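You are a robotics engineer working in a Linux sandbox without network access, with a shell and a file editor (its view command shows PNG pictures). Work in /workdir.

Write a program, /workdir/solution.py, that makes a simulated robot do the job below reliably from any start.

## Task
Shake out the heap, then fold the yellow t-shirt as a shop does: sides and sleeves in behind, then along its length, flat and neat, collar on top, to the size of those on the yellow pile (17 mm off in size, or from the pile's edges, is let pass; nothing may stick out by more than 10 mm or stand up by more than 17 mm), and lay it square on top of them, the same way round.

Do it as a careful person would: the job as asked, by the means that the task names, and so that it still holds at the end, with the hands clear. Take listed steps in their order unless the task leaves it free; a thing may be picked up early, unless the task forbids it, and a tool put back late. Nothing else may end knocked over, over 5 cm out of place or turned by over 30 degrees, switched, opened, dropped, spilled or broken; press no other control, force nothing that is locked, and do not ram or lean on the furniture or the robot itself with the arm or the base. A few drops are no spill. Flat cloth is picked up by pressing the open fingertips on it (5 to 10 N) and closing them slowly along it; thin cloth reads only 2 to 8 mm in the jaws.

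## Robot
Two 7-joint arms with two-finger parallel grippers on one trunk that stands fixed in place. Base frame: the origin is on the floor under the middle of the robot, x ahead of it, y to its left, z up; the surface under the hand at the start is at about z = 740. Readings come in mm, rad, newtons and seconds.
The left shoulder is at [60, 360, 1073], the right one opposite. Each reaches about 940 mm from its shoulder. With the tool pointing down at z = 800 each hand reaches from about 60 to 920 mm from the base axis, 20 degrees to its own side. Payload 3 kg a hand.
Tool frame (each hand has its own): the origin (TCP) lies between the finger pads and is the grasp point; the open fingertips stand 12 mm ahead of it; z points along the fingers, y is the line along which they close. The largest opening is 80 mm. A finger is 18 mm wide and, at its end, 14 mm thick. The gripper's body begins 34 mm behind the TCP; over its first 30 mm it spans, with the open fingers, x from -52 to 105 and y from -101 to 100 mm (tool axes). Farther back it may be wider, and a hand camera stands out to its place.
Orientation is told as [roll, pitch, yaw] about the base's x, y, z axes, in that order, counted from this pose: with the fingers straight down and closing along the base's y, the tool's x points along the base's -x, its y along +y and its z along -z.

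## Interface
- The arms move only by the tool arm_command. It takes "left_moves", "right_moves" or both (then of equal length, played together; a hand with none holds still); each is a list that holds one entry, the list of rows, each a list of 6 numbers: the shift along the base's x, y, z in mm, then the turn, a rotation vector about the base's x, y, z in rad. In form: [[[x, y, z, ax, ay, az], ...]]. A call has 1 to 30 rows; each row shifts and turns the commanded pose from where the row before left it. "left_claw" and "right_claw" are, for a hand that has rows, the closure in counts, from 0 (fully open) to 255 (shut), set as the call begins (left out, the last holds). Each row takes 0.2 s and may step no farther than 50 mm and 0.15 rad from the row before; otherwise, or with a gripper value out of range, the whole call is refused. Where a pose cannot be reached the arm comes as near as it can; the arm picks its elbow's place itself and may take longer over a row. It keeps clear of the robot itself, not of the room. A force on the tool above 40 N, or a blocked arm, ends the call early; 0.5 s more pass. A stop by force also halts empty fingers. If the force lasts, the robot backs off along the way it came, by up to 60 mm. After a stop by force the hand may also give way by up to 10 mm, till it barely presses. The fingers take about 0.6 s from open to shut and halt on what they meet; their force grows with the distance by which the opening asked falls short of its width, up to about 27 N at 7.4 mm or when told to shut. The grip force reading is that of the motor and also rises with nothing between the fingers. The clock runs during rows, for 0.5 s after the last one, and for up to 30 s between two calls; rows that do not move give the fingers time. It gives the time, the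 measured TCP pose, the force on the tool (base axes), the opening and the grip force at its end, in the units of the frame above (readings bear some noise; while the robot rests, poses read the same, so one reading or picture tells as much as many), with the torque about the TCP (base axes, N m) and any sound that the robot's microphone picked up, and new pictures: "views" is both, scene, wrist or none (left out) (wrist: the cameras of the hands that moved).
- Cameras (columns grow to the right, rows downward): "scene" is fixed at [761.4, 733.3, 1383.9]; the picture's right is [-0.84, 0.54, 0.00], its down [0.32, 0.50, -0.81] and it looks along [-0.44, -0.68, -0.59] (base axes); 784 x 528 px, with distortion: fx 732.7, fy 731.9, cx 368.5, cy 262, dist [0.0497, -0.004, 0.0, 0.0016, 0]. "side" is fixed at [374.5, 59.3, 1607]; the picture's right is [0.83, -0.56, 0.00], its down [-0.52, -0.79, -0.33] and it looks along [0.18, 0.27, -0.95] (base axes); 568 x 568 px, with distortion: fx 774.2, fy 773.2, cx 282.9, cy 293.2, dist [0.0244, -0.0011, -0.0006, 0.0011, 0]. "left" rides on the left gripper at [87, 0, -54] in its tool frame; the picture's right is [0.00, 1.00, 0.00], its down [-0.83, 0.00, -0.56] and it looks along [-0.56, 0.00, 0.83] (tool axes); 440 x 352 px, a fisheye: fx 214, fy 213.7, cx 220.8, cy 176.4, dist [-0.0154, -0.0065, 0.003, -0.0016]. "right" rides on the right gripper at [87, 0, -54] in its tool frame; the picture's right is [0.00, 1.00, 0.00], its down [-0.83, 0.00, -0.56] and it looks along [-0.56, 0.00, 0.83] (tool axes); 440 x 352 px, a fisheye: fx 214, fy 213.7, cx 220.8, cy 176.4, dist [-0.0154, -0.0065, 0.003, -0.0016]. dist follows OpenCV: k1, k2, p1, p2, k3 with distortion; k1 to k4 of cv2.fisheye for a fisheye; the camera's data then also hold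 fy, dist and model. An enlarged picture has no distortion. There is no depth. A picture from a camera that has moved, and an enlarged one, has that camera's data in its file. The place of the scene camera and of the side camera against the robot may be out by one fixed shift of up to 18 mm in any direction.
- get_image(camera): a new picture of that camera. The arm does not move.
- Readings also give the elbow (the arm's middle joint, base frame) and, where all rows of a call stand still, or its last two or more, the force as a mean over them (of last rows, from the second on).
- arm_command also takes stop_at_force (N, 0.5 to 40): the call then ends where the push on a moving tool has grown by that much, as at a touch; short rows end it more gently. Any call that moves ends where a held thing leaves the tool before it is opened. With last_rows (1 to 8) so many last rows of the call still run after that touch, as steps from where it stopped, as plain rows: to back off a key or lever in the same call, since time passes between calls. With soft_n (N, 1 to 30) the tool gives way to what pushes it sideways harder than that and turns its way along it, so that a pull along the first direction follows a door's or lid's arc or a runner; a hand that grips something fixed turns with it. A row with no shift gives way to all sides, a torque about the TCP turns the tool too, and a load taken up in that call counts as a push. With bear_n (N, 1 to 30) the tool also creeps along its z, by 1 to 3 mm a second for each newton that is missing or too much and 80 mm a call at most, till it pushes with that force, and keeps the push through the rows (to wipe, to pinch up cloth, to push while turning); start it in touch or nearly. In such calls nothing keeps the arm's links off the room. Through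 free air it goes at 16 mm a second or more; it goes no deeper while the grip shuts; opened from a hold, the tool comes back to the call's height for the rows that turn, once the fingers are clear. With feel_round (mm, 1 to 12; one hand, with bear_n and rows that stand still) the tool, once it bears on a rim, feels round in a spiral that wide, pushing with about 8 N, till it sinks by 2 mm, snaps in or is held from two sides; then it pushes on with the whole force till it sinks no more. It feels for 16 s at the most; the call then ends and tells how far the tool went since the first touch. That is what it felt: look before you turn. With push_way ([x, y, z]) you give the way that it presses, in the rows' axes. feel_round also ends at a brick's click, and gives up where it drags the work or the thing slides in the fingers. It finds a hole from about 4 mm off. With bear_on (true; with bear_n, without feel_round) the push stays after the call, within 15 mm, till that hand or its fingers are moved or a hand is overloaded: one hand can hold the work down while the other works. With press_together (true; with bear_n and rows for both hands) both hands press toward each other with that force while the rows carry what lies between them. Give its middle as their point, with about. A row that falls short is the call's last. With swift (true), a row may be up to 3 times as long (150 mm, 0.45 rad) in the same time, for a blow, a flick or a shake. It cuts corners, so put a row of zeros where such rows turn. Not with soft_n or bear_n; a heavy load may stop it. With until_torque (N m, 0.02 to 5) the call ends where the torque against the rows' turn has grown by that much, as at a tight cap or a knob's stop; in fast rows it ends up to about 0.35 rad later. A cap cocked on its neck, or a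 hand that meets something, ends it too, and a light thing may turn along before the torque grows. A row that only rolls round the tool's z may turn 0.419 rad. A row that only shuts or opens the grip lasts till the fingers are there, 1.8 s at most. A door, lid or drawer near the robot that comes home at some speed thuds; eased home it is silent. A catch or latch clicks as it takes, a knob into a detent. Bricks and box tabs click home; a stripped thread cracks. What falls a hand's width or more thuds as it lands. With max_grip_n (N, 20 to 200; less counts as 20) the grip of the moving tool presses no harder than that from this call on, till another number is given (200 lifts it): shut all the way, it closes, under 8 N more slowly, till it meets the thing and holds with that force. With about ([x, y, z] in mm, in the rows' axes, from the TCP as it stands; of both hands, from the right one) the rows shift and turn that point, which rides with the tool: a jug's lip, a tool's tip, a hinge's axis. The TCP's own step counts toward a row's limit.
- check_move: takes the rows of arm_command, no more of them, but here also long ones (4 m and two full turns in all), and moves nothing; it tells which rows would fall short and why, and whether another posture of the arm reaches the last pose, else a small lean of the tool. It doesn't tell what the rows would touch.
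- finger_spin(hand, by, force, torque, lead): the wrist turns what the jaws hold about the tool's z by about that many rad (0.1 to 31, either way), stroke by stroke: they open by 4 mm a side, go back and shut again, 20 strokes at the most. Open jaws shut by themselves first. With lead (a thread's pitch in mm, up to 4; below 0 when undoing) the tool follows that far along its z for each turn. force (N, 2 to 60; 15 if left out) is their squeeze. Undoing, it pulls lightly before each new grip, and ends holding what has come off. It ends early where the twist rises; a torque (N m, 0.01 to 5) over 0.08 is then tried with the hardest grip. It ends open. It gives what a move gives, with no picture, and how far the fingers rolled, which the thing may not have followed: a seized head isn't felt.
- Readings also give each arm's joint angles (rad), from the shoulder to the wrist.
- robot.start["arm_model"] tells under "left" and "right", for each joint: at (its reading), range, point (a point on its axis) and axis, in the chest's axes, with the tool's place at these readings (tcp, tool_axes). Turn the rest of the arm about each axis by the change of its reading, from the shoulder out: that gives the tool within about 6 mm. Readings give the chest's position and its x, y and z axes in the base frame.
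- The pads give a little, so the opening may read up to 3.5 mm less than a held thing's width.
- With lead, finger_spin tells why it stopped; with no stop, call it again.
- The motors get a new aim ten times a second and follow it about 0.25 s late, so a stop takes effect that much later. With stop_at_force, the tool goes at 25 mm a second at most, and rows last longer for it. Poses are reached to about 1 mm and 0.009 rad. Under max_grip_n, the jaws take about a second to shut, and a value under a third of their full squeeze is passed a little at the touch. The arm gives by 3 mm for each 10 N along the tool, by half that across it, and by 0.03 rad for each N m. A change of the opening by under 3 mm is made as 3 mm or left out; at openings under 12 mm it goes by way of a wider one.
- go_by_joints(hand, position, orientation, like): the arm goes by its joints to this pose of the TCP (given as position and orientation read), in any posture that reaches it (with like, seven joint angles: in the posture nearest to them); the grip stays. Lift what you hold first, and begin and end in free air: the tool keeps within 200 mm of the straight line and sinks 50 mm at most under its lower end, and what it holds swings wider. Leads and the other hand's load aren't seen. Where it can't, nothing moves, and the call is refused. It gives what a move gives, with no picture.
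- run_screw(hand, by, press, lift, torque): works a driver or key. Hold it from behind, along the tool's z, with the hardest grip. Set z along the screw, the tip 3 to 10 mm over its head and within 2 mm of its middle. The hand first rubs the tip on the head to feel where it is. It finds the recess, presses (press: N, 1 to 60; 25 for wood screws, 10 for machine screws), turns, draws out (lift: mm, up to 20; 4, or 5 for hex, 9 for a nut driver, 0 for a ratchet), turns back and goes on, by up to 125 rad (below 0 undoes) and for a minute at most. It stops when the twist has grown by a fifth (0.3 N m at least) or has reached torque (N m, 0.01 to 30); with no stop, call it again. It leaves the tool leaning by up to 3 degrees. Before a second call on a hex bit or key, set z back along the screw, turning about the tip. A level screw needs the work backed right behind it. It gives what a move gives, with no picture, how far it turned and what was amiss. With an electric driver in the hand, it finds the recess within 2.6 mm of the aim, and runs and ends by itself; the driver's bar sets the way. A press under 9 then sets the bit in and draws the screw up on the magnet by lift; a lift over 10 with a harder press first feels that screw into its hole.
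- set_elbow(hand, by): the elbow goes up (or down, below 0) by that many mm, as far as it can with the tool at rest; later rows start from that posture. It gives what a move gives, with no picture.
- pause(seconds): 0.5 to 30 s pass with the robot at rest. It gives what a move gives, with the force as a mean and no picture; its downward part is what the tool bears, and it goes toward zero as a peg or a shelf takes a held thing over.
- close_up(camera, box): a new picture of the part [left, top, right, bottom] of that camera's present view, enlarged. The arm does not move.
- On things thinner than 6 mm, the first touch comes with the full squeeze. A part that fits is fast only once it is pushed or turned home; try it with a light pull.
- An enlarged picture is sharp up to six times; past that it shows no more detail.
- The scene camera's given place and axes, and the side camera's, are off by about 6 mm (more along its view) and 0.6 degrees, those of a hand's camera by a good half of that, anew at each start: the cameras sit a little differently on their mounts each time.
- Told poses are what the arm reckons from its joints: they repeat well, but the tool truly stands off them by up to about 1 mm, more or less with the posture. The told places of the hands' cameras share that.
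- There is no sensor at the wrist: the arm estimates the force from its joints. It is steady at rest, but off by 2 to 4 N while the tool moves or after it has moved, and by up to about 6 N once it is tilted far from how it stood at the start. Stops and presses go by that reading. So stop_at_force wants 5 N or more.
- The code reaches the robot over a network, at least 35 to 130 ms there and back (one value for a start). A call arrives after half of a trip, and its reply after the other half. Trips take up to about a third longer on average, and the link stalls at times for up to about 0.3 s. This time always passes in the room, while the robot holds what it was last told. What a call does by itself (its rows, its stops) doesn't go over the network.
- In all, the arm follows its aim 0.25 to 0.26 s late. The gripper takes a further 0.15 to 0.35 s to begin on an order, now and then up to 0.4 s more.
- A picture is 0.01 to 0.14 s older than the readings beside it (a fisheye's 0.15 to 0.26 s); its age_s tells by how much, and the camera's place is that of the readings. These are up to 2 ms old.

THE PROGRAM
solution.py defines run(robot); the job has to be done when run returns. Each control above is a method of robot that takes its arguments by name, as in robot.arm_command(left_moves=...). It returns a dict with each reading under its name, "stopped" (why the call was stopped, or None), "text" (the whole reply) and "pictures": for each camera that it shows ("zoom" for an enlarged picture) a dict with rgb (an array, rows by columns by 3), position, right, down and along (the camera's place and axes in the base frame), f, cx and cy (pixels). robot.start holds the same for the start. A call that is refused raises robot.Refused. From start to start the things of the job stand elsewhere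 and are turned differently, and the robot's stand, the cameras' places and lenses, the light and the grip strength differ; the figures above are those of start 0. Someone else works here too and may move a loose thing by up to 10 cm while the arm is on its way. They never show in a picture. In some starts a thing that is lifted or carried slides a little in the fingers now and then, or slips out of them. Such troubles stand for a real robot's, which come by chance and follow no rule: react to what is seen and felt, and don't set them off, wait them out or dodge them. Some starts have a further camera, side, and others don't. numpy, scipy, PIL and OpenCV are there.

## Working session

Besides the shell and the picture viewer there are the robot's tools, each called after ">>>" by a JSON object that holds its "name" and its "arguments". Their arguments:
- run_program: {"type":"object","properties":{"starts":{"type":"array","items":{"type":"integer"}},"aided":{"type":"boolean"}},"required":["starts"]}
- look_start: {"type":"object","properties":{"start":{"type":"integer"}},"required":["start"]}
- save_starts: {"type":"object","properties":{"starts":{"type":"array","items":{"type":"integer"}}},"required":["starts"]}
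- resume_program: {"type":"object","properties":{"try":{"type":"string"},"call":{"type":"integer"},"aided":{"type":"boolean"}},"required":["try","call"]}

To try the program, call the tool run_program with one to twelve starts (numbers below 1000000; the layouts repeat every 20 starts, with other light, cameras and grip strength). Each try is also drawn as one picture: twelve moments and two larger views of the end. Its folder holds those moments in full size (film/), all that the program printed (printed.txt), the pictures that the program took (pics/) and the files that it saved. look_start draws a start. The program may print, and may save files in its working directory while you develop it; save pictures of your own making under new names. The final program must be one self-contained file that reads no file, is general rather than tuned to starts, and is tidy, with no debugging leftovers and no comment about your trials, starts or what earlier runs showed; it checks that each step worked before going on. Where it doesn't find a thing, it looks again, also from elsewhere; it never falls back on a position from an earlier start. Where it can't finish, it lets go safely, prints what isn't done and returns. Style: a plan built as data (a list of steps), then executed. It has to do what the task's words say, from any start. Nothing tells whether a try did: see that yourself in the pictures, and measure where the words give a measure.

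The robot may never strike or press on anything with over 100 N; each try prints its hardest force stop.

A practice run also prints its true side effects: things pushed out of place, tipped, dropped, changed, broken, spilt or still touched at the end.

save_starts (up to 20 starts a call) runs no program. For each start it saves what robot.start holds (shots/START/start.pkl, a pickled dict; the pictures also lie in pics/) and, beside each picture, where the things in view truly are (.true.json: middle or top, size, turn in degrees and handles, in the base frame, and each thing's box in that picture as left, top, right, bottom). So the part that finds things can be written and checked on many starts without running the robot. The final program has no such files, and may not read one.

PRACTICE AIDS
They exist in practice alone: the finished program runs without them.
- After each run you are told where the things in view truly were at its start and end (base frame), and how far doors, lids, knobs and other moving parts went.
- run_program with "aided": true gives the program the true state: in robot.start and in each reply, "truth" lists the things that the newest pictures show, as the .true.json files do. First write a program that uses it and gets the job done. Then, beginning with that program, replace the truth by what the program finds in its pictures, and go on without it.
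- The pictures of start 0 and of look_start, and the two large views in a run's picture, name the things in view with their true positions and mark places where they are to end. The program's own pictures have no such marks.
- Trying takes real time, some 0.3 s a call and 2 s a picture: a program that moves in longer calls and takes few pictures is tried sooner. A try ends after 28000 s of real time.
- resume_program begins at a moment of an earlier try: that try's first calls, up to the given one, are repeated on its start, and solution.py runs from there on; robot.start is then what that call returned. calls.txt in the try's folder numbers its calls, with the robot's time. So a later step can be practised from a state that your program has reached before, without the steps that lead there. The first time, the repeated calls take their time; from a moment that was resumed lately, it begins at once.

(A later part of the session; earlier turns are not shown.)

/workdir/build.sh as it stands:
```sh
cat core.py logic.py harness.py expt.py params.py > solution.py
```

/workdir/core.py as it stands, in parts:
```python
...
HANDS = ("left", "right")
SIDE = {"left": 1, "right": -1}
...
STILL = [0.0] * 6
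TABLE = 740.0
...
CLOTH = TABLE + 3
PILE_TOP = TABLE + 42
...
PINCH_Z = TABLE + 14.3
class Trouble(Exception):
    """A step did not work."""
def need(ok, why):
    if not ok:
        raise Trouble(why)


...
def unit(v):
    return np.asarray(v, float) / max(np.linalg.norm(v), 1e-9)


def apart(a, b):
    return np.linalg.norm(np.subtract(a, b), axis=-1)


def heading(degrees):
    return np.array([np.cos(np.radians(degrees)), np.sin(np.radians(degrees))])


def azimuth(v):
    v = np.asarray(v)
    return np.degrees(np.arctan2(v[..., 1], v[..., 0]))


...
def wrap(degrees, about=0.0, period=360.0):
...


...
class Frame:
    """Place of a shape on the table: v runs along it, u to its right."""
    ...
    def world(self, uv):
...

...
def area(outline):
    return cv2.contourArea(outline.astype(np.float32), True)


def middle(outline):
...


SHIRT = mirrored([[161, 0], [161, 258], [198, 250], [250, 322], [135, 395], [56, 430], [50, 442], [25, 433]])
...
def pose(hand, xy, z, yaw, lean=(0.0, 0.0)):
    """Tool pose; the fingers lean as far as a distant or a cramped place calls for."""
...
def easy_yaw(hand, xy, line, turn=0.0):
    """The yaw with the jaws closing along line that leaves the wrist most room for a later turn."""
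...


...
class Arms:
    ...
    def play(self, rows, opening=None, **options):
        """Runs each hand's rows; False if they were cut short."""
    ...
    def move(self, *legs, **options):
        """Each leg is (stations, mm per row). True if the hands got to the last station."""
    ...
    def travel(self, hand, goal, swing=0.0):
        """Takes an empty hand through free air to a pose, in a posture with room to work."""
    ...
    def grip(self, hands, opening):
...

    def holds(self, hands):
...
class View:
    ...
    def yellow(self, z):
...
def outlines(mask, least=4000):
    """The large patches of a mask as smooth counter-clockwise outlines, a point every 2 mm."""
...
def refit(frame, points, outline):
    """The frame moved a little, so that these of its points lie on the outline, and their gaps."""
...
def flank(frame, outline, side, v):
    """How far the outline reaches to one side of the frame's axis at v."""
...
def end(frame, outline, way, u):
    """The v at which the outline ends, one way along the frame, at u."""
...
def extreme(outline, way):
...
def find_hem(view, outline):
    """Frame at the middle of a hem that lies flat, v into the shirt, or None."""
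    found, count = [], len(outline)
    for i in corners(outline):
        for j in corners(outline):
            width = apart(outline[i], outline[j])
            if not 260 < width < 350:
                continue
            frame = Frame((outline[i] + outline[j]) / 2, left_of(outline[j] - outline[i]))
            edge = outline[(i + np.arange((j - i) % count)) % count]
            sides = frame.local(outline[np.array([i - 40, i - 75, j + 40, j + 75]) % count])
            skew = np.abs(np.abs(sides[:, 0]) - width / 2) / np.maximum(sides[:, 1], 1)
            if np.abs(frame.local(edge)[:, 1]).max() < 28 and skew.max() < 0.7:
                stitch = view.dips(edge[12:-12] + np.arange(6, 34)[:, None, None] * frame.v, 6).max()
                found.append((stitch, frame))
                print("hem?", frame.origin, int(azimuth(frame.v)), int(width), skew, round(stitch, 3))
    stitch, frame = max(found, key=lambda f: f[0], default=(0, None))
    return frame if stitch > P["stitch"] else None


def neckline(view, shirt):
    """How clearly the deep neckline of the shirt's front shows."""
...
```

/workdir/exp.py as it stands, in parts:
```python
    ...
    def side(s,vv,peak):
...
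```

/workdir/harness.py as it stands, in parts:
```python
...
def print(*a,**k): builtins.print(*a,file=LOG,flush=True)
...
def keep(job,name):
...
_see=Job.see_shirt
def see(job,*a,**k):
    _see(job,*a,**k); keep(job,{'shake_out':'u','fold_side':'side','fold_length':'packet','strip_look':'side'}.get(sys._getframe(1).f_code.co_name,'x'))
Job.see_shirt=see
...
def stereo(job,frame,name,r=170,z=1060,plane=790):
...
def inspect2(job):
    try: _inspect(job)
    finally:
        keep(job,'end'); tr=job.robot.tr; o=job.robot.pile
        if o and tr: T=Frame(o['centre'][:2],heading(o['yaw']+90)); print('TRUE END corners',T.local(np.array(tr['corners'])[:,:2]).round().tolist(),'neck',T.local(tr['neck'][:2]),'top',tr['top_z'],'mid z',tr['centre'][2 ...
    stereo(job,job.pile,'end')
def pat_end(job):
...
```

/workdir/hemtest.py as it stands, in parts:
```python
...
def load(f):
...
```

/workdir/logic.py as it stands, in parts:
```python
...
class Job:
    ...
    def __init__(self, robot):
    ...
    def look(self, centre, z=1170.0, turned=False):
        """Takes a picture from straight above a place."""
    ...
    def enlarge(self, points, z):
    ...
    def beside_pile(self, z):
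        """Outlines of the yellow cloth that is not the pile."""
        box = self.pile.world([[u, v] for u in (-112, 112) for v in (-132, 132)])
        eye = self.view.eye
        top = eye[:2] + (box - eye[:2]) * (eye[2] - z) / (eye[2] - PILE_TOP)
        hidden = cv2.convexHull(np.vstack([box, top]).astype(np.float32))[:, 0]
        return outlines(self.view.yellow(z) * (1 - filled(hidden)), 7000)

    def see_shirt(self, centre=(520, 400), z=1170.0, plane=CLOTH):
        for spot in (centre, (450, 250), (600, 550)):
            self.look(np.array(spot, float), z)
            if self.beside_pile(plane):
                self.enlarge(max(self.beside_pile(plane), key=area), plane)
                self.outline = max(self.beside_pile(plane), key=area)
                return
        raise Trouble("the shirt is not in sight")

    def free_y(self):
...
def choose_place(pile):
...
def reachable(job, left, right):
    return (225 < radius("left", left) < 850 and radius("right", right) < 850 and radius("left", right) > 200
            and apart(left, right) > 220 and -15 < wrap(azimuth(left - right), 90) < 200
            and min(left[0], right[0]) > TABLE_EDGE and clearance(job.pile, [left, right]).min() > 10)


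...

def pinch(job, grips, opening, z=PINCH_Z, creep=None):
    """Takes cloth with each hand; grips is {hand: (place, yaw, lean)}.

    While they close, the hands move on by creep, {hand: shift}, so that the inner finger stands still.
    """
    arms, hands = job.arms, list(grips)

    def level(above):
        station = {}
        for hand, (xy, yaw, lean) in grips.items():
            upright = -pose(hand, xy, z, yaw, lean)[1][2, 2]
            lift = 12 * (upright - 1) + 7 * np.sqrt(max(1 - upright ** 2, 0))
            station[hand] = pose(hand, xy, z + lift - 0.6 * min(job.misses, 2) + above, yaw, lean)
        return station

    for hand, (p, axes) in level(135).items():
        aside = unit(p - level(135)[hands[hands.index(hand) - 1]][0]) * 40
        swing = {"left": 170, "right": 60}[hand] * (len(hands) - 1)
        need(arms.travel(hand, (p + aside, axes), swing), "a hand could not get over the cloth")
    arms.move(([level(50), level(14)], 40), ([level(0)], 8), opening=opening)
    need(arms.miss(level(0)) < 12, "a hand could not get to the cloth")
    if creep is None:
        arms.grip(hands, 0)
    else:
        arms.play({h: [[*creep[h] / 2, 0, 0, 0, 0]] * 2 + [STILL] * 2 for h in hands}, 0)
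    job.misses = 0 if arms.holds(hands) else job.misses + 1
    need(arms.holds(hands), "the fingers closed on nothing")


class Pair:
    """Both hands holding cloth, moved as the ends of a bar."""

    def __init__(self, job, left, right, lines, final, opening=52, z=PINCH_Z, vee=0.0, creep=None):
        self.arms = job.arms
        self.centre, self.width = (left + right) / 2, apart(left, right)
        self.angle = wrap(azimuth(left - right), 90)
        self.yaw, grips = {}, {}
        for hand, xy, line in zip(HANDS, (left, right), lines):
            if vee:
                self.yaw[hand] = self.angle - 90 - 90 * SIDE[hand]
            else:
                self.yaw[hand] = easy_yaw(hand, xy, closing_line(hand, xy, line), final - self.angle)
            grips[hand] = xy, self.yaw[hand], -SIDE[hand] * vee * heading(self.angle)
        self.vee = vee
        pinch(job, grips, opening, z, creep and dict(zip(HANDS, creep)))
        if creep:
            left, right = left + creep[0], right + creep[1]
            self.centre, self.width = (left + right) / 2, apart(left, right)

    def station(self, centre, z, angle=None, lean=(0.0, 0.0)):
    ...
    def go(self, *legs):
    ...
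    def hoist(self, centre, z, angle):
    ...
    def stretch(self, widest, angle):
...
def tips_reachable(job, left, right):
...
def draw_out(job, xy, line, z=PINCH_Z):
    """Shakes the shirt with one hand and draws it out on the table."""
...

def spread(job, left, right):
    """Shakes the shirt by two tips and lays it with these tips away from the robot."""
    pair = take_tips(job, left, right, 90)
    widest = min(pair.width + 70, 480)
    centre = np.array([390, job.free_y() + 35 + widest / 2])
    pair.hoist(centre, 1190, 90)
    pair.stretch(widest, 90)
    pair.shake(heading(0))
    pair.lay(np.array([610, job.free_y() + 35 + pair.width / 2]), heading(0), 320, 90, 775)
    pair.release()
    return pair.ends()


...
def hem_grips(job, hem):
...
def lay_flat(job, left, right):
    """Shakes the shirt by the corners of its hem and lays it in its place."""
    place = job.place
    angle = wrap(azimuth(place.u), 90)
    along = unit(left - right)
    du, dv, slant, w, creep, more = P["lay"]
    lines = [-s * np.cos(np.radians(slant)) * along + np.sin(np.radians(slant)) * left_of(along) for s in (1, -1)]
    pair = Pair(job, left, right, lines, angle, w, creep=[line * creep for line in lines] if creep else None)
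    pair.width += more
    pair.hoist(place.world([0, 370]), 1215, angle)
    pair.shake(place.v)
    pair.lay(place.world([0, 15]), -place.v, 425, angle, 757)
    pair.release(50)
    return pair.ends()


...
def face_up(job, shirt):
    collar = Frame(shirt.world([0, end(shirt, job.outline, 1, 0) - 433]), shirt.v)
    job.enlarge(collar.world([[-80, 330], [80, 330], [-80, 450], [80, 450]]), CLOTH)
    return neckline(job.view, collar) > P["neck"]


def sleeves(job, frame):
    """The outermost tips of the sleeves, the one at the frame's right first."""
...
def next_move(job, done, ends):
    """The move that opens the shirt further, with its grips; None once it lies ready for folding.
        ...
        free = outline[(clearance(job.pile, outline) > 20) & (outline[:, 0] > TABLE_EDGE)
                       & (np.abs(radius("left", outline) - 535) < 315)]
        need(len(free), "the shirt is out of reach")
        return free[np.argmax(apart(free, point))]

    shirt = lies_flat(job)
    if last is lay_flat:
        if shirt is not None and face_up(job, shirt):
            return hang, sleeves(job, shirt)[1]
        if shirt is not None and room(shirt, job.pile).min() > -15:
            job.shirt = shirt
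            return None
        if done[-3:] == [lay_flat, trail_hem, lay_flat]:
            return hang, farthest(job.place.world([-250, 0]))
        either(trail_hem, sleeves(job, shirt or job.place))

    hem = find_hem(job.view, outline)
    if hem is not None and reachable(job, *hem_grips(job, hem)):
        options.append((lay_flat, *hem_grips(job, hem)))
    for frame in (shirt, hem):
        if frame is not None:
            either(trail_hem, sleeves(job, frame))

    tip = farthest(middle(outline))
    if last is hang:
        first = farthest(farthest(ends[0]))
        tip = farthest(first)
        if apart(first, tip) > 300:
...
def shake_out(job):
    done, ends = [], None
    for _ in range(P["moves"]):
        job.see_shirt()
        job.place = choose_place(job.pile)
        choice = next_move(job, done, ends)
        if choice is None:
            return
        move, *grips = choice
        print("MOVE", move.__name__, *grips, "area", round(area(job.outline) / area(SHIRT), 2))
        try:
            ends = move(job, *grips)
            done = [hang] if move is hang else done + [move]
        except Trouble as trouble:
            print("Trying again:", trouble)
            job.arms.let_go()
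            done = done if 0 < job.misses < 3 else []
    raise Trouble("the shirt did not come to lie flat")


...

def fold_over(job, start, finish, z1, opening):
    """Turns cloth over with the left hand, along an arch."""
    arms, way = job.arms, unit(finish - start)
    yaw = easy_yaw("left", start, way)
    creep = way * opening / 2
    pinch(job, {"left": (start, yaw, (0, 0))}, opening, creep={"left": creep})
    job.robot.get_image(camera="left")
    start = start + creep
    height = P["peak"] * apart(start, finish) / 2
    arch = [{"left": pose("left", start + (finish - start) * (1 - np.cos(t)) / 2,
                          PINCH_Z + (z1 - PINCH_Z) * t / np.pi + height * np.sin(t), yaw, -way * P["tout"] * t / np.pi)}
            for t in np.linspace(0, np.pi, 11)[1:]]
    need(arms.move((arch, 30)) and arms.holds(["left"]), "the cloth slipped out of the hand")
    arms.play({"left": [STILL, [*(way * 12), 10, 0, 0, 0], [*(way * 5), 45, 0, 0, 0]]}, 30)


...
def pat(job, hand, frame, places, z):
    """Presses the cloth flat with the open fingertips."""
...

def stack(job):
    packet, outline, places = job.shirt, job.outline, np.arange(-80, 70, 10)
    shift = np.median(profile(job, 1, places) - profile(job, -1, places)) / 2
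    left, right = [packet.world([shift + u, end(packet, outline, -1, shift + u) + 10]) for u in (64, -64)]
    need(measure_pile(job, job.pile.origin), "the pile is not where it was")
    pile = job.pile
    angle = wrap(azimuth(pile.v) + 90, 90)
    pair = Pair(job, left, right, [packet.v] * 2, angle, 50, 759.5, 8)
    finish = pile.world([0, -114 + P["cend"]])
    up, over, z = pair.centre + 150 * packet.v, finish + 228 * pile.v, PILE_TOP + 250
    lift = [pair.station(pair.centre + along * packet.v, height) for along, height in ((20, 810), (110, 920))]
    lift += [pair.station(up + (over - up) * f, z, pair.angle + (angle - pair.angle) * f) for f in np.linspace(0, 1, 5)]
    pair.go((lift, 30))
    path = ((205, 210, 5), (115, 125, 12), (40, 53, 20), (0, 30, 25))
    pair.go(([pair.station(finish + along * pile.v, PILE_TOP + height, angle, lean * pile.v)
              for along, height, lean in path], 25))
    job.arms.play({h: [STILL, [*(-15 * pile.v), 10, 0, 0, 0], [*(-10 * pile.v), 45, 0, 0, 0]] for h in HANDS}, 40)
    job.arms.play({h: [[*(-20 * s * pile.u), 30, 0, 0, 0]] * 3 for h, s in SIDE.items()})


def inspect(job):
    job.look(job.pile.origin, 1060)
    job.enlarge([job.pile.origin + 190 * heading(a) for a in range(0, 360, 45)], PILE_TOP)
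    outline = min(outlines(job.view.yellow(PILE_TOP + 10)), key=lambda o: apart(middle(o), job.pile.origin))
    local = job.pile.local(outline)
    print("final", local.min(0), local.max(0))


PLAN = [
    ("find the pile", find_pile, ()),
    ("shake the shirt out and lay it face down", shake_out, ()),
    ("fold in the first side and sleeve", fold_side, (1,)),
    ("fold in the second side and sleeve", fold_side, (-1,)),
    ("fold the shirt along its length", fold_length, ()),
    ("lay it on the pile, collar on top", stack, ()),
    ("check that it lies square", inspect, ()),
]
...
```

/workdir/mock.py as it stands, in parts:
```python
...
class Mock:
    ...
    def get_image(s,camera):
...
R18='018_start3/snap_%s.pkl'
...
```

```bash
cd /workdir && for s in 0 18; do echo == $s; sed -n '/^fold 1 s/,/^SNAP/p;/STEREO strippat/,/TRUE END/p' runs/022_start$s/log.txt | cut -c1-170; done; cat mock.py | head -60
```

```text
== 0
fold 1 s 179 280 half 101
 [77 8s] t=150.8  |l [560 557 756] F[1 1 6] o41.9
 [78 13s] t=152.2  |l [547 541 756] F[3 2 4] o2.5
 [80 23s] t=155.1  |l [463 434 765] F[1 0 1] o2.5
 [81 50s] t=161.0  |l [452 420 820] F[2 1 0] o30.4
 [82 2s] t=162.6  |l [452 420 880] F[1 0 0] o79.7 |r [ 330 -170 1000] F[0 1 1] o80.0
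SNAP 9 side call 85 wall 824 {'lies_open': 0.71, 'top_z': 787.0}
STEREO strippat top 787.0
SNAP 14 side call 129 wall 1073 {'lies_open': 0.52, 'top_z': 787.0}
 [132 7s] t=225.3  |l [726 317 758] F[1 1 2] o43.7 |r [662 207 759] F[1 0 2] o44.0
 [133 26s] t=227.2  |l [707 328 758] F[2 0 2] o3.1 |r [644 219 758] F[1 0 2] o4.3
 [134 45s] t=231.5  |l [388 532 779] F[2 1 1] o3.1 |r [323 418 780] F[0 0 1] o4.3
 [135 11s] t=232.6  |l [388 532 779] F[1 0 2] o36.0 |r [323 418 780] F[0 0 1] o36.3
 [136 12s] t=234.2  |l [443 564 890] F[0 2 0] o36.0 |r [322 354 890] F[1 1 0] o36.3
 [137 2s] t=235.8  |l [443 564 890] F[0 2 0] o80.0 |r [321 353 890] F[1 0 2] o80.0
SNAP 15 packet call 141 wall 1193 {'lies_open': 0.27, 'top_z': 786.0}
packet in strip frame [-103.6  226.8] [100.2 451.3] crease 211 collar 443
packet [203.8 224.6] [array([100.5,  99.5,  98.6,  98.1,  96.7,  94.2,  89.9,  82. ]), array([103.3,  98.7,  97.7,  96. ,  94.6,  91.9,  90.4,  85.7])]
pile? [695.6  15.7] 30.7 0.91
SNAP 16 pile call 144 wall 1199 {'lies_open': 0.27, 'top_z': 786.0}
pile error [-1.2  1.4] 0.7
 [147 12s] t=255.2  |l [532 440 763] F[1 0 6] o49.9 |r [467 329 762] F[ 2 -1  4] o49.9
 [148 77s] t=260.7  |l [532 439 763] F[0 2 9] o8.1 |r [467 330 763] F[ 1 -1  5] o8.7
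 [149 88s] t=267.6  |l [ 742  179 1029] F[ 0  1 -1] o7.4 |r [ 795   63 1030] F[-1  2  1] o7.4
 [150 11s] t=268.5  |l [ 778  140 1030] F[0 1 0] o7.4 |r [ 844   29 1029] F[1 1 0] o7.4
 [151 50s] t=272.4  |l [582  24 811] F[2 1 1] o7.4 |r [649 -87 812] F[2 1 2] o7.4
 [152 16s] t=274.7  |l [562  11 867] F[1 1 0] o40.3 |r [ 627 -101  867] F[0 0 1] o39.4
 [153 2s] t=276.6  |l [531  62 958] F[-1 -1 -1] o40.3 |r [ 658 -153  956] F[-1  0  1] o39.4
 [154 2s] t=278.7  |l [531  62 957] F[ 0 -1 -1] o80.0 |r [ 657 -152  957] F[0 0 1] o79.4
final [-106.1 -121.3] [102.1 104.1]
SNAP 17 end call 158 wall 1472 {'lies_open': 0.27, 'top_z': 821.0}
TRUE END corners [[-95.0, -101.0], [94.0, -106.0], [81.0, 94.0], [-87.0, 85.0]] neck [ 0.8 95.4] top 821.0 mid z 798.0
== 18
fold 1 s 191 280 half 101
 [77 8s] t=163.8  |l [567 561 756] F[-1  0  6] o42.2
 [78 14s] t=165.2  |l [555 544 757] F[1 0 5] o2.5
 [80 24s] t=167.4  |l [463 412 765] F[1 1 1] o2.5
 [81 61s] t=173.4  |l [453 398 820] F[1 2 0] o30.6
 [82 7s] t=174.7  |l [454 398 881] F[ 0 -1  1] o79.6 |r [ 330 -170  999] F[-1 -1 -2] o80.0
SNAP 9 side call 85 wall 979 {'lies_open': 0.72, 'top_z': 773.0}
STEREO strippat top 777.0
SNAP 14 side call 129 wall 1256 {'lies_open': 0.51, 'top_z': 777.0}
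 [132 7s] t=240.1  |l [743 331 756] F[-1  0 -1] o44.1 |r [686 219 762] F[0 0 6] o44.1
 [133 17s] t=242.0  |l [723 341 757] F[ 0  0 -2] o2.9 |r [666 229 760] F[2 0 5] o1.7
 [134 39s] t=246.2  |l [396 516 780] F[ 0  0 -1] o2.9 |r [334 400 778] F[ 0 -1 -1] o1.7
 [135 11s] t=247.4  |l [396 517 780] F[ 0  0 -2] o35.9 |r [334 399 777] F[ 0 -1 -1] o35.7
 [136 15s] t=248.9  |l [449 552 891] F[ 1  0 -2] o35.9 |r [336 337 890] F[ 0  0 -2] o35.7
 [137 1s] t=250.5  |l [449 551 890] F[ 0 -1 -2] o79.4 |r [336 337 890] F[ 0  0 -1] o80.0
 [139 4s] t=257.8 joints left [ 527.  430. 1081.] elbow [ 136.  369. 1390.] dq 0.46 
SNAP 15 packet call 141 wall 1363 {'lies_open': 0.26, 'top_z': 783.0}
packet in strip frame [-96.8 222.7] [ 97.9 447.5] crease 206 collar 438
packet [194.8 224.8] [array([96.3, 97.5, 93.5, 93.1, 91.6, 88.8, 85.4, 82.4]), array([96.1, 96.2, 93.1, 91.8, 91.6, 90.7, 87.6, 85.9])]
pile? [696.4 -44. ] -4.8 1.0
SNAP 16 pile call 144 wall 1368 {'lies_open': 0.26, 'top_z': 783.0}
pile error [-2.5  5.2] 0.2
 [147 12s] t=271.1  |l [539 438 762] F[-1  1  4] o49.6 |r [485 322 762] F[1 0 2] o50.0
 [148 26s] t=273.0  |l [539 439 763] F[-1  0  7] o8.2 |r [485 322 762] F[2 1 1] o6.3
 [149 78s] t=279.6  |l [ 762   94 1029] F[ 0  1 -1] o7.4 |r [ 743  -31 1031] F[1 0 0] o6.1
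 [150 25s] t=282.1  |l [ 836    8 1029] F[ 1  1 -1] o7.2 |r [ 825 -118 1030] F[ 0  1 -2] o6.1
 [151 55s] t=285.2  |l [610  29 813] F[2 0 1] o7.2 |r [ 598 -101  812] F[ 0 -1  0] o6.1
 [152 19s] t=287.1  |l [584  30 867] F[ 1  1 -1] o39.3 |r [573 -98 867] F[0 0 0] o40.1
 [153 1s] t=288.2  |l [590  90 957] F[ 2  1 -1] o39.3 |r [ 568 -158  957] F[1 0 0] o40.1
 [154 2s] t=289.6  |l [589  89 957] F[ 1  1 -1] o79.2 |r [ 568 -158  957] F[ 0  0 -1] o80.0
final [-103.7 -116.5] [100.1 102.2]
SNAP 17 end call 158 wall 1603 {'lies_open': 0.27, 'top_z': 822.0}
TRUE END corners [[87.0, -103.0], [69.0, 99.0], [-98.0, 83.0], [-93.0, -95.0]] neck [-11.8  89.3] top 822.0 mid z 798.0
import pickle,sys,os,numpy as np,builtins
from scipy.spatial.transform import Rotation as R
os.makedirs('tmp/mock',exist_ok=True)
src=open('solution.py').read(); st=pickle.load(open('shots/0/start.pkl','rb'))
def L(f): return pickle.load(open('/workdir/runs/'+f,'rb'))
class Refused(Exception): pass
class Mock:
    Refused=Refused
    def __init__(s,seq):
        s.start=st; s.s={k:v for k,v in st.items() if k not in('pictures','truth')}; s.seq=seq; s.cur=None; s.t=0; s.q={}
    def rep(s,**k): return dict(s.s,t=s.t,stopped=None,text='',truth=s.cur and [s.cur['truth']],**k)
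    def check(s,h,what):
        g=(np.array(s.s[h+'_position']),R.from_euler('xyz',s.s[h+'_orientation']).as_matrix()@G['DOWN']); m=st['arm_model'][h]
        lo,hi=np.transpose(m['range']); q0=np.clip(s.q.get(h,m['at']),lo+.02,hi-.02)
        def err(q):
            p,ax,e=G['chain'](m,q); return np.r_[p+[0,0,1073]-g[0],150*(ax-g[1]).ravel(),.5*(q-q0)]
        r=G['least_squares'](err,q0,bounds=(lo+.01,hi-.01),max_nfev=15); s.q[h]=r.x
        if np.linalg.norm(r.fun[:12])>6: G['print']('   IK miss',what,h,g[0].round(),r.fun[:3].round(),np.linalg.norm(r.fun[3:12]).round(),r.x.round(2))
    def arm_command(s,**k):
        for h in('left','right'):
            if h+'_moves' in k:
                rows=np.array(k[h+'_moves'][0]); assert 1<=len(rows)<=30 and rows.shape[1]==6
                f=3 if k.get('swift') else 1
                assert np.linalg.norm(rows[:,:3],axis=1).max()<=50*f+1e-6 and np.linalg.norm(rows[:,3:],axis=1).max()<=.15*f,rows
                for i,r in enumerate(rows):
                    s.s[h+'_position']=np.add(s.s[h+'_position'],r[:3]); s.s[h+'_orientation']=(R.from_rotvec(r[3:])*R.from_euler('xyz',s.s[h+'_orientation'])).as_euler('xyz')
                    if IK and (i%2==0 or i==len(rows)-1): s.check(h,i)
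                if h+'_claw' in k: c=k[h+'_claw']; assert 0<=c<=255; s.s[h+'_opening']=max(3,round(80*(1-c/255)))
        s.t+=.2*len(rows)+.5; return s.rep()
    def go_by_joints(s,hand,position,orientation,like):
        s.s[hand+'_position']=position; s.s[hand+'_orientation']=orientation; s.s[hand+'_joint angles']=like; s.q[hand]=np.array(like); s.t+=3
        if IK: s.check(hand,'joints')
        return s.rep()
    def get_image(s,camera):
        if s.s['left_position'][2]>1000: s.cur=L(s.seq.pop(0))
        return s.rep(pictures={camera:s.cur['pic']})
    def close_up(s,camera,box):
        assert 0<=box[0]<box[2]<=440 and 0<=box[1]<box[3]<=352,box
        return s.rep(pictures={'zoom':s.cur['zoom']})
    def __getattr__(s,n): return lambda **k:s.rep()
IK='ik' in sys.argv
os.chdir('tmp/mock'); G={}; exec(src,G)
def mp(job,g,turned=False):
    job.look(g,1080,turned) if IK else 0; job.pile=G['Frame'](*eval(os.environ.get('PILE','(568,-45),(1,.11)'))); return True
G['measure_pile']=mp
faces=[False]*4; G['face_up']=lambda j,s:faces.pop(0)
G['P'].update(eval(os.environ.get('V','{}'))); G['VARIANTS']={}
R18='018_start3/snap_%s.pkl'
seq={'shake_out':[R18%x for x in('02u','03u','04u','05u','06u')],'fold_side':[R18%x for x in('07side','08side','09side','10side','10side','10side')],'fold_length':[R18%'11packet'],'strip_look':[R18%'10side'],'inspect':[R18%'13end']*3,'find_pile':[R18%'01pile']*3}
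import inspect as I
def gi(s,camera):
    for f in I.stack():
        if f.function in('stereo','mp','fold_over'): break
        if f.function in seq: s.cur=L(seq[f.function].pop(0)); break
    return s.rep(pictures={camera:s.cur['pic']})
Mock.get_image=gi
G['run'](Mock(seq)); G['LOG'].close(); print(open('log.txt').read())
```

```bash
cd /workdir && cp logic.py old/logic_022.py && cp core.py old/core_022.py && sed -n '/STEREO end/,/^final/p' runs/022_start18/log.txt | head -20 | cut -c1-120; grep -h "hem?" runs/022_start7/log.txt; python3 - <<'EOF'
import re,glob,pickle,json
for n in range(20):
    f=glob.glob(f'shots/{n}/pics/*scene*.true.json') or glob.glob(f'shots/{n}/*scene*.true.json')
    d=json.load(open(f[0])); d=d if isinstance(d,list) else d.get('things',d)
    print(n,[(o.get('lies_open') or (o['centre'][:2],o.get('yaw'))) for o in d if o['name']=='yellow t-shirt' or (o['name'].startswith('folded') and o['centre'][2]>765)],end='; ')
EOF
```

```text
STEREO end top 822.0
 [167 2s] t=307.4  |r [613 -77 849] F[ 2  0 -1] o56.0
 [168 9s] t=308.8  |r [614 -77 809] F[2 0 0] o56.0
 [169 7s] t=309.7  |r [613 -78 850] F[ 1  0 -1] o56.0
 [170 6s] t=311.3  |r [620   3 808] F[-1  1  0] o56.0
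 [171 5s] t=312.0  |r [620   3 848] F[-1  0 -2] o56.0
 [172 7s] t=313.6  |r [676  -2 810] F[1 1 2] o56.0
 [173 6s] t=314.5  |r [674  -2 850] F[ 0  1 -2] o56.0
 [174 6s] t=316.1  |r [668 -82 808] F[-1  1  1] o56.0
 [175 6s] t=317.6  |r [668 -82 849] F[ 0  2 -1] o56.0
 [176 5s] t=319.4  |r [718 -87 810] F[1 0 2] o55.9
 [177 5s] t=320.3  |r [718 -86 849] F[0 1 0] o56.0
 [178 8s] t=322.6  |r [725  -6 808] F[ 0  0 -1] o56.0
 [179 6s] t=323.6  |r [724  -6 850] F[ 1  1 -1] o56.0
 [180 1s] t=324.8  |l [ 450  450 1050] F[ 0  0 -1] o79.2 |r [724  -6 880] F[ 0  0 -2] o80.0
final [-103.8 -118.2] [ 98.2 104.4]
STEREO end top 814.0
hem? [494.2 206.6] 63 296 [0.1 0.1 0.4 0.6] 0.123
hem? [482.8 549.2] -83 283 [0.  0.  0.1 0.1] 0.133
hem? [483.7 549.2] -83 283 [0.  0.  0.1 0.1] 0.131
hem? [483.7 548.4] -83 284 [0.  0.  0.1 0.1] 0.13
hem? [495.1 540.4] -86 284 [0.  0.  0.1 0.1] 0.133
0 [0.25, ([695.0, 14.0], -60.0)]; 1 [0.24, ([657.0, -64.0], -93.0)]; 2 [0.24, ([620.0, 41.0], -99.0)]; 3 [0.25, ([568.0, -47.0], -83.0)]; 4 [0.24, ([569.0, -55.0], -77.0)]; 5 [0.2, ([593.0, -59.0], -90.0)]; 6 [0.2, ([712.0, -33.0], -105.0)]; 7 [0.2, ([689.0, -18.0], -100.0)]; 8 [0.24, ([582.0, -11.0], -115.0)]; 9 [0.2, ([607.0, -16.0], -64.0)]; 10 [0.2, ([737.0, 36.0], -93.0)]; 11 [0.25, ([702.0, -45.0], -83.0)]; 12 [0.24, ([710.0, -38.0], -66.0)]; 13 [0.25, ([648.0, -12.0], -102.0)]; 14 [0.24, ([633.0, -37.0], -83.0)]; 15 [0.2, ([687.0, -15.0], -78.0)]; 16 [0.2, ([583.0, -14.0], -114.0)]; 17 [0.2, ([654.0, -49.0], -77.0)]; 18 [0.24, ([691.0, -46.0], -95.0)]; 19 [0.2, ([593.0, -8.0], -74.0)]; 
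```

```bash
cd /workdir && python3 - <<'EOF'
import re
s=open('core.py').read()
s=s.replace("if not 260 < width < 350:","if not 210 < width < 350:").replace("and skew.max() < 0.7:","and skew.max() < 1.1 and len(edge) < 0.68 * width:")
s=s.replace('return frame if stitch > P["stitch"] else None','return frame if stitch > 0.08 else None')
open('core.py','w').write(s)
s=open('logic.py').read()
def sub(a,b):
    global s
    assert s.count(a)==1,(s.count(a),a)
    s=s.replace(a,b)
sub("(eye[2] - z) / (eye[2] - PILE_TOP)","(eye[2] - z) / (eye[2] - PILE_TOP - 25)")
sub('''    def see_shirt(self, centre=(520, 400), z=1170.0, plane=CLOTH):
        for spot''','''    def see_shirt(self, centre=(520, 400), z=1170.0, plane=CLOTH):
        """Finds the shirt's outline on the table; False if it is not there."""
        for spot''')
sub('''                return
        raise Trouble("the shirt is not in sight")''','''                return True
        return False''')
sub("-15 < wrap(azimuth(left - right), 90) < 200","-15 < wrap(azimuth(left - right), 90) < 170")
sub('''def pinch(job, grips, opening, z=PINCH_Z, creep=None):''','''def pinch(job, grips, opening, z=PINCH_Z, creep=None):''')
sub('''def __init__(self, job, left, right, lines, final, opening=52, z=PINCH_Z, vee=0.0, creep=None):''','''def __init__(self, job, left, right, lines, final, opening=52, z=PINCH_Z, vee=0.0, creep=None, tilt=0.0):''')
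sub("grips[hand] = xy, self.yaw[hand], -SIDE[hand] * vee * heading(self.angle)","grips[hand] = xy, self.yaw[hand], -SIDE[hand] * vee * heading(self.angle) + tilt * line")
sub('''def spread(job, left, right):''','''def take_off(job):
    return draw_out(job, job.pile.world([0, 65]), job.pile.u, PILE_TOP + 19 - job.misses)


def spread(job, left, right):''')
sub('''    pair.hoist(place.world([0, 370]), 1215, angle)
''','''    pair.hoist(place.world([0, 370]), 1215, angle)
    pair.stretch(278, angle)
''')
sub('''            return hang, sleeves(job, shirt)[1]
''','''            side = sleeves(job, shirt)[1], extreme(outline, -shirt.u - shirt.v)
            return (spread, *side) if tips_reachable(job, *side) else (hang, side[0])
''')
sub('''    if hem is not None and reachable(job, *hem_grips(job, hem)):
        options.append((lay_flat, *hem_grips(job, hem)))
''','''    if hem is not None:
        grips = hem_grips(job, hem)
        options += [(lay_flat, *order) for order in (grips, grips[::-1]) if reachable(job, *order)]
''')
sub('''        job.see_shirt()
        job.place = choose_place(job.pile)
        choice = next_move(job, done, ends)
''','''        job.place = choose_place(job.pile)
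        choice = next_move(job, done, ends) if job.see_shirt() else (take_off,)
''')
sub('''        print("MOVE", move.__name__, *grips, "area", round(area(job.outline) / area(SHIRT), 2))''','''        print("MOVE", move.__name__, *grips)''')
sub('''            done = [hang] if move is hang else done + [move]''','''            done = [] if move is take_off else [hang] if move is hang else done + [move]''')
sub('''return neckline(job.view, collar) > P["neck"]''','return neckline(job.view, collar) > 0.05')
i=s.index('def fold_over('); j=s.index('def stack(job)')
s=s[:i]+'''def fold_over(job, start, finish, z0, z1, peak, tilt=0.0):
    """Turns cloth over with the left hand, along an arch."""
    arms, way = job.arms, unit(finish - start)
    yaw = easy_yaw("left", start, way)
    pinch(job, {"left": (start, yaw, tilt * way)}, 42, z0, {"left": 21 * way})
    job.robot.get_image(camera="left")
    start = start + 21 * way
    height = peak * apart(start, finish) / 2
    arch = [{"left": pose("left", start + (finish - start) * (1 - np.cos(t)) / 2,
                          z0 + (z1 - z0) * t / np.pi + height * np.sin(t), yaw, (tilt - (tilt + 20) * t / np.pi) * way)}
            for t in np.linspace(0, np.pi, 11)[1:]]
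    need(arms.move((arch, 30)) and arms.holds(["left"]), "the cloth slipped out of the hand")
    arms.play({"left": [STILL, [*(way * 12), 10, 0, 0, 0], [*(way * 5), 45, 0, 0, 0]]}, 30)


def profile(job, side, places):
    return np.array([flank(job.shirt, job.outline, side, v) for v in places])


def fold_side(job, side):
    for part in P["parts"]:
        shirt, outline = job.shirt, job.outline
        if part == "h":
            v = end(shirt, outline, -1, side * 120) + P["hv"]
            u = flank(shirt, outline, side, v) - 10
            half, rise, z1 = P["hhalf"], P["hrise"], 763 if side > 0 else 767
        else:
            local = shirt.local(outline)
            local = local[(local[:, 1] > 200) & (local[:, 1] < 380)]
            v = np.clip(local[np.argmax(side * local[:, 0]), 1] - 10, *P["sv"])
            u = flank(shirt, outline, side, v) - 8
            half, rise, z1 = P["shalf"][side < 0], P["srise"], 768 if side > 0 else 774
            if side < 0:
                half += np.clip(0.7 * (89 - profile(job, 1, (260, 310, 360)).mean()), -8, 8)
        print("fold", side, part, round(u), round(v), "half", round(half))
        still = shirt.local(outline)[::3]
        still = still[(side * still[:, 0] < 55) | ((part == "h") & (still[:, 1] > 410))]
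        fold_over(job, shirt.world([side * u, v]), shirt.world([side * (2 * half - u), v + rise]), PINCH_Z, z1, 0.85)
        need(job.see_shirt(shirt.world([0, 220]), 1130), "the shirt is not in sight")
        job.shirt = refit(shirt, still, job.outline)[0]
        print("prof", *[np.round(profile(job, s, (15, 40, 80, 120, 160, 200, 240, 280, 320, 360, 390))).astype(int)
                        for s in (1, -1)], "moved", shirt.local(job.shirt.world([[0, 0], [0, 430]])).ravel())
    need(profile(job, side, np.arange(30, 390, 20)).max() < 125, "a side is not folded in")


def fold_length(job):
    shirt, outline, places = job.shirt, job.outline, np.arange(30, 390, 20)
    axis = np.polyfit(places, (profile(job, 1, places) - profile(job, -1, places)) / 2, 1)
    strip = Frame(shirt.world([axis[1], 0]), shirt.v + axis[0] * shirt.u)
    crease = strip.local(outline)[:, 1].max() - P["len"]
    if P["one"]:
        start = np.mean([end(strip, outline, -1, u) for u in (-15, 0, 15)]) + 12
        fold_over(job, strip.world([0, start]), strip.world([0, 2 * crease - start]), 755.8, 778, 0.76, 6)
    else:
        starts = [end(strip, outline, -1, u) + d for u, d in zip((63, -63), P["ld"])]
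        left, right = strip.world([[63, starts[0]], [-63, starts[1]]])
        start = np.mean(starts)
        first, last = strip.world([0, start + 22]), strip.world([0, 2 * crease - start])
        pair = Pair(job, left, right, [strip.v] * 2, 0, 44, 757, 8, [22 * strip.v] * 2, 4)
        pair.width += 6
        arch = []
        for t in np.linspace(0, np.pi, 11)[1:]:
            pair.vee = 8 + 10 * t / np.pi
            arch.append(pair.station(first + (last - first) * (1 - np.cos(t)) / 2, 757 + 23 * t / np.pi + 140 * np.sin(t)))
        pair.go((arch, 30))
        job.arms.grip(HANDS, 36)
        off = [pair.station(last + 10 * strip.v, 792), pair.station(last + 10 * strip.v, 840)]
        pair.width += 110
        job.arms.move(([*off, pair.station(last - 30 * strip.v, 890)], 30))
    need(job.see_shirt(strip.world([0, crease + 110]), 1080, TABLE + 12), "the shirt is not in sight")
    local = strip.local(job.outline)
    print("packet in strip frame", local.min(0), local.max(0), "crease", round(crease), "collar", round(crease + P["len"]))
    job.shirt = Frame(middle(job.outline), strip.v)
    width, length = np.ptp(job.shirt.local(job.outline), axis=0)
    print("packet", round(width), round(length), *[profile(job, s, np.arange(-90, 90, 25)).round() for s in (1, -1)])
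    need(165 < width < 220 and 195 < length < 255, "the folded shirt is not of the pile's size")


'''+s[j:]
i=s.index('def inspect(job)'); j=s.index('PLAN = [')
s=s[:i]+'''def pat(job):
    """Presses the air out of the shirt with the open fingertips."""
    arms, pile = job.arms, job.pile
    yaw = easy_yaw("right", pile.origin, pile.u)
    places = pile.world([(38, -82), (-38, -82), (-38, -25), (38, -25), (38, 30), (-38, 30)])
    need(arms.travel("left", pose("left", (450, 450), 1050, 0))
         and arms.travel("right", pose("right", places[0], PILE_TOP + 135, yaw)), "a hand could not get over the pile")
    for xy in places:
        above, down = ({"right": pose("right", xy, PILE_TOP + height, yaw)} for height in (66, 23))
        arms.move(([above], 45), ([down], 16), opening=56)
        arms.move(([above], 45))


def inspect(job):
    pile = job.pile
    job.look(pile.origin, 1080)
    job.enlarge([pile.origin + 190 * heading(a) for a in range(0, 360, 45)], PILE_TOP)
    outline = min(outlines(job.view.yellow(PILE_TOP + 10)), key=lambda o: apart(middle(o), pile.origin))
    local = pile.local(outline)
    low, high = local.min(0), local.max(0)
    sides = [np.median([flank(pile, outline, s, v) for v in range(-90, 80, 10)]) for s in (1, -1)]
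    print("final", low, high, "sides", np.round(sides))
    need(max(high[0] - sides[0], -low[0] - sides[1]) < 11, "something sticks out")
    need((np.maximum(-low, high) < [107, 127]).all() and (high - low < [207, 246]).all(), "it is not square on the pile")


'''+s[j:]
sub('''    ("check that it lies square", inspect, ()),''','''    ("pat it flat", pat, ()),
    ("check that it lies square", inspect, ()),''')
open('logic.py','w').write(s)

h=open('harness.py').read()
h=h.replace("    _see(job,*a,**k); keep(job,{'shake_out':'u','fold_side':'side','fold_length':'packet','strip_look':'side'}.get(sys._getframe(1).f_code.co_name,'x'))","    r=_see(job,*a,**k); keep(job,{'shake_out':'u','fold_side':'side','fold_length':'packet'}.get(sys._getframe(1).f_code.co_name,'x')); return r")
i=h.index("    stereo(job,job.pile,'end')"); j=h.index("IDS=")
h=h[:i]+"PLAN=PLAN[:-1]+[('check',inspect2,())]\n"+h[j:]
open('harness.py','w').write(h)
m=open('mock.py').read()
m=m.replace("'inspect':[R18%'13end']*3","'inspect':[R18%'13end']*3").replace("G['VARIANTS']={}","G['VARIANTS']={}; G['P']['attempts']=1")
open('mock.py','w').write(m)
EOF
cat > params.py <<'EOF'
# lay: du,dv,slant,opening,creep,more
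LA=(13,15,0,42,14,22); LD=(16,16,45,46,10,16)
P=dict(moves=12,attempts=2,wall=2400,trueface=False,lay=LA,one=True,parts='hs',hv=38,hhalf=70,hrise=-8,sv=(280,305),shalf=(99,92),srise=30,len=232,ld=(11,15),cend=21)
SH=dict(parts='sh',sv=(295,320),srise=5,hrise=-15,shalf=(101,95)); TWO=dict(one=False,hhalf=83)
VARIANTS={0:dict(),1:dict(lay=LD),7:dict(hhalf=64),11:dict(lay=LD,hhalf=64),
 3:dict(SH),4:dict(SH,lay=LD),9:dict(SH,hhalf=76),12:dict(SH,lay=LD,hhalf=76),
 13:dict(TWO),17:dict(TWO,lay=LD),14:dict(SH,**TWO),19:dict(SH,**TWO,lay=LD)}
EOF
sh build.sh; python3 mock.py ik | grep -v '^ \[' | cut -c1-200; V="dict(one=False,parts='sh')" python3 mock.py | tail -4
```

```text
layout 0 {}
mount [0. 0. 0.]
SNAP 1 u call 10 wall 1 {'lies_open': 0.25, 'top_z': 816.0}
MOVE hang [663.8 404. ]
SNAP 2 u call 21 wall 1 {'lies_open': 0.41, 'top_z': 789.0}
MOVE spread [521.5 600.5] [451.5 157.5]
SNAP 3 u call 35 wall 3 {'lies_open': 0.61, 'top_z': 779.0}
MOVE trail_hem [593.7 656.5] [342.  272.2]
SNAP 4 u call 49 wall 4 {'lies_open': 0.73, 'top_z': 769.0}
hem? [668.8 329.7] 161 304 [0.1 0.  0.  0. ] 0.141
MOVE lay_flat [699.7 466. ] [611.2 203.8]
SNAP 5 u call 62 wall 6 {'lies_open': 0.92, 'top_z': 771.0}
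flat? [696.9 264.4] 151 0.79 0.99
fold 1 h 149 40 half 70
SNAP 6 side call 72 wall 6 {'lies_open': 0.82, 'top_z': 774.0}
prof [ 82  81  82 100 117 131 187 213 192 146 102] [146 151 154 157 159 161 164 193 204 192 148] moved [ -4.5  -3.6   4.2 426.3]
fold 1 s 205 280 half 99
SNAP 7 side call 82 wall 7 {'lies_open': 0.7, 'top_z': 772.0}
prof [82 82 82 90 92 93 90 87 84 81 78] [146 153 155 157 159 161 163 191 203 191 144] moved [  0.3  -0.2  -2.  429.8]
fold -1 h 143 43 half 70
SNAP 8 side call 92 wall 7 {'lies_open': 0.61, 'top_z': 774.0}
prof [83 83 82 89 91 91 90 87 84 82 79] [ 78  81  85  96 112 127 153 190 196 170 133] moved [  7.1  -2.5  -3.3 427.3]
fold -1 s 188 305 half 95
SNAP 9 side call 102 wall 8 {'lies_open': 0.5, 'top_z': 804.0}
prof [84 83 82 89 91 92 90 87 85 82 79] [79 83 86 88 92 92 91 89 86 87 85] moved [  0.1  -0.3  -0.  429.7]
   IK miss 16 left [363. 447. 778.] [ 9.  4. 11.] 18.0 [-1.4  0.4  1.2  2.8  1.3 -0.1 -3.6]
   IK miss 1 left [348. 455. 880.] [  9.   0. -14.] 10.0 [-2.9  0.3  2.6  3.   1.2  0.1 -3.5]
SNAP 10 packet call 112 wall 9 {'lies_open': 0.27, 'top_z': 781.0}
packet in strip frame [-94.9 232. ] [113.2 462.4] crease 198 collar 430
packet 208 230 [ 85.  83.  81.  81.  87.  95. 102. 106.] [101.  99.  94.  91.  90.  88.  88.  70.]
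final [-108.4 -143. ] [82.3 96.7] sides [ 79. 101.]
SNAP 11 end call 142 wall 11 {'lies_open': 0.24, 'top_z': 824.0}
Could not check: it is not square on the pile.
Not done: check

 [139 0s] t=226.3  |l [ 588  -61 1080] F[0 0 0] o80 |r [ 330 -170 1000] F[0 0 0] o80
 [140 0s] t=227.0  |l [ 588  -61 1080] F[0 0 0] o80 |r [ 330 -170 1000] F[0 0 0] o80
Not done: check
```

```bash
cd /workdir && python3 - <<'EOF'
s=open('logic.py').read()
s=s.replace("def fold_over(job, start, finish, z0, z1, peak, tilt=0.0):","def fold_over(job, start, finish, z0, z1, peak, tilt=0.0, back=20.0):").replace("(tilt - (tilt + 20) * t / np.pi)","(tilt - (tilt + back) * t / np.pi)").replace("755.8, 778, 0.76, 6)","755.8, 778, 0.76, 6, 0)")
open('logic.py','w').write(s)
EOF
sh build.sh; python3 mock.py ik | grep 'IK'; PILE="(737,36),(1,-.05)" python3 mock.py ik | grep IK
```

```text
(no output)
```

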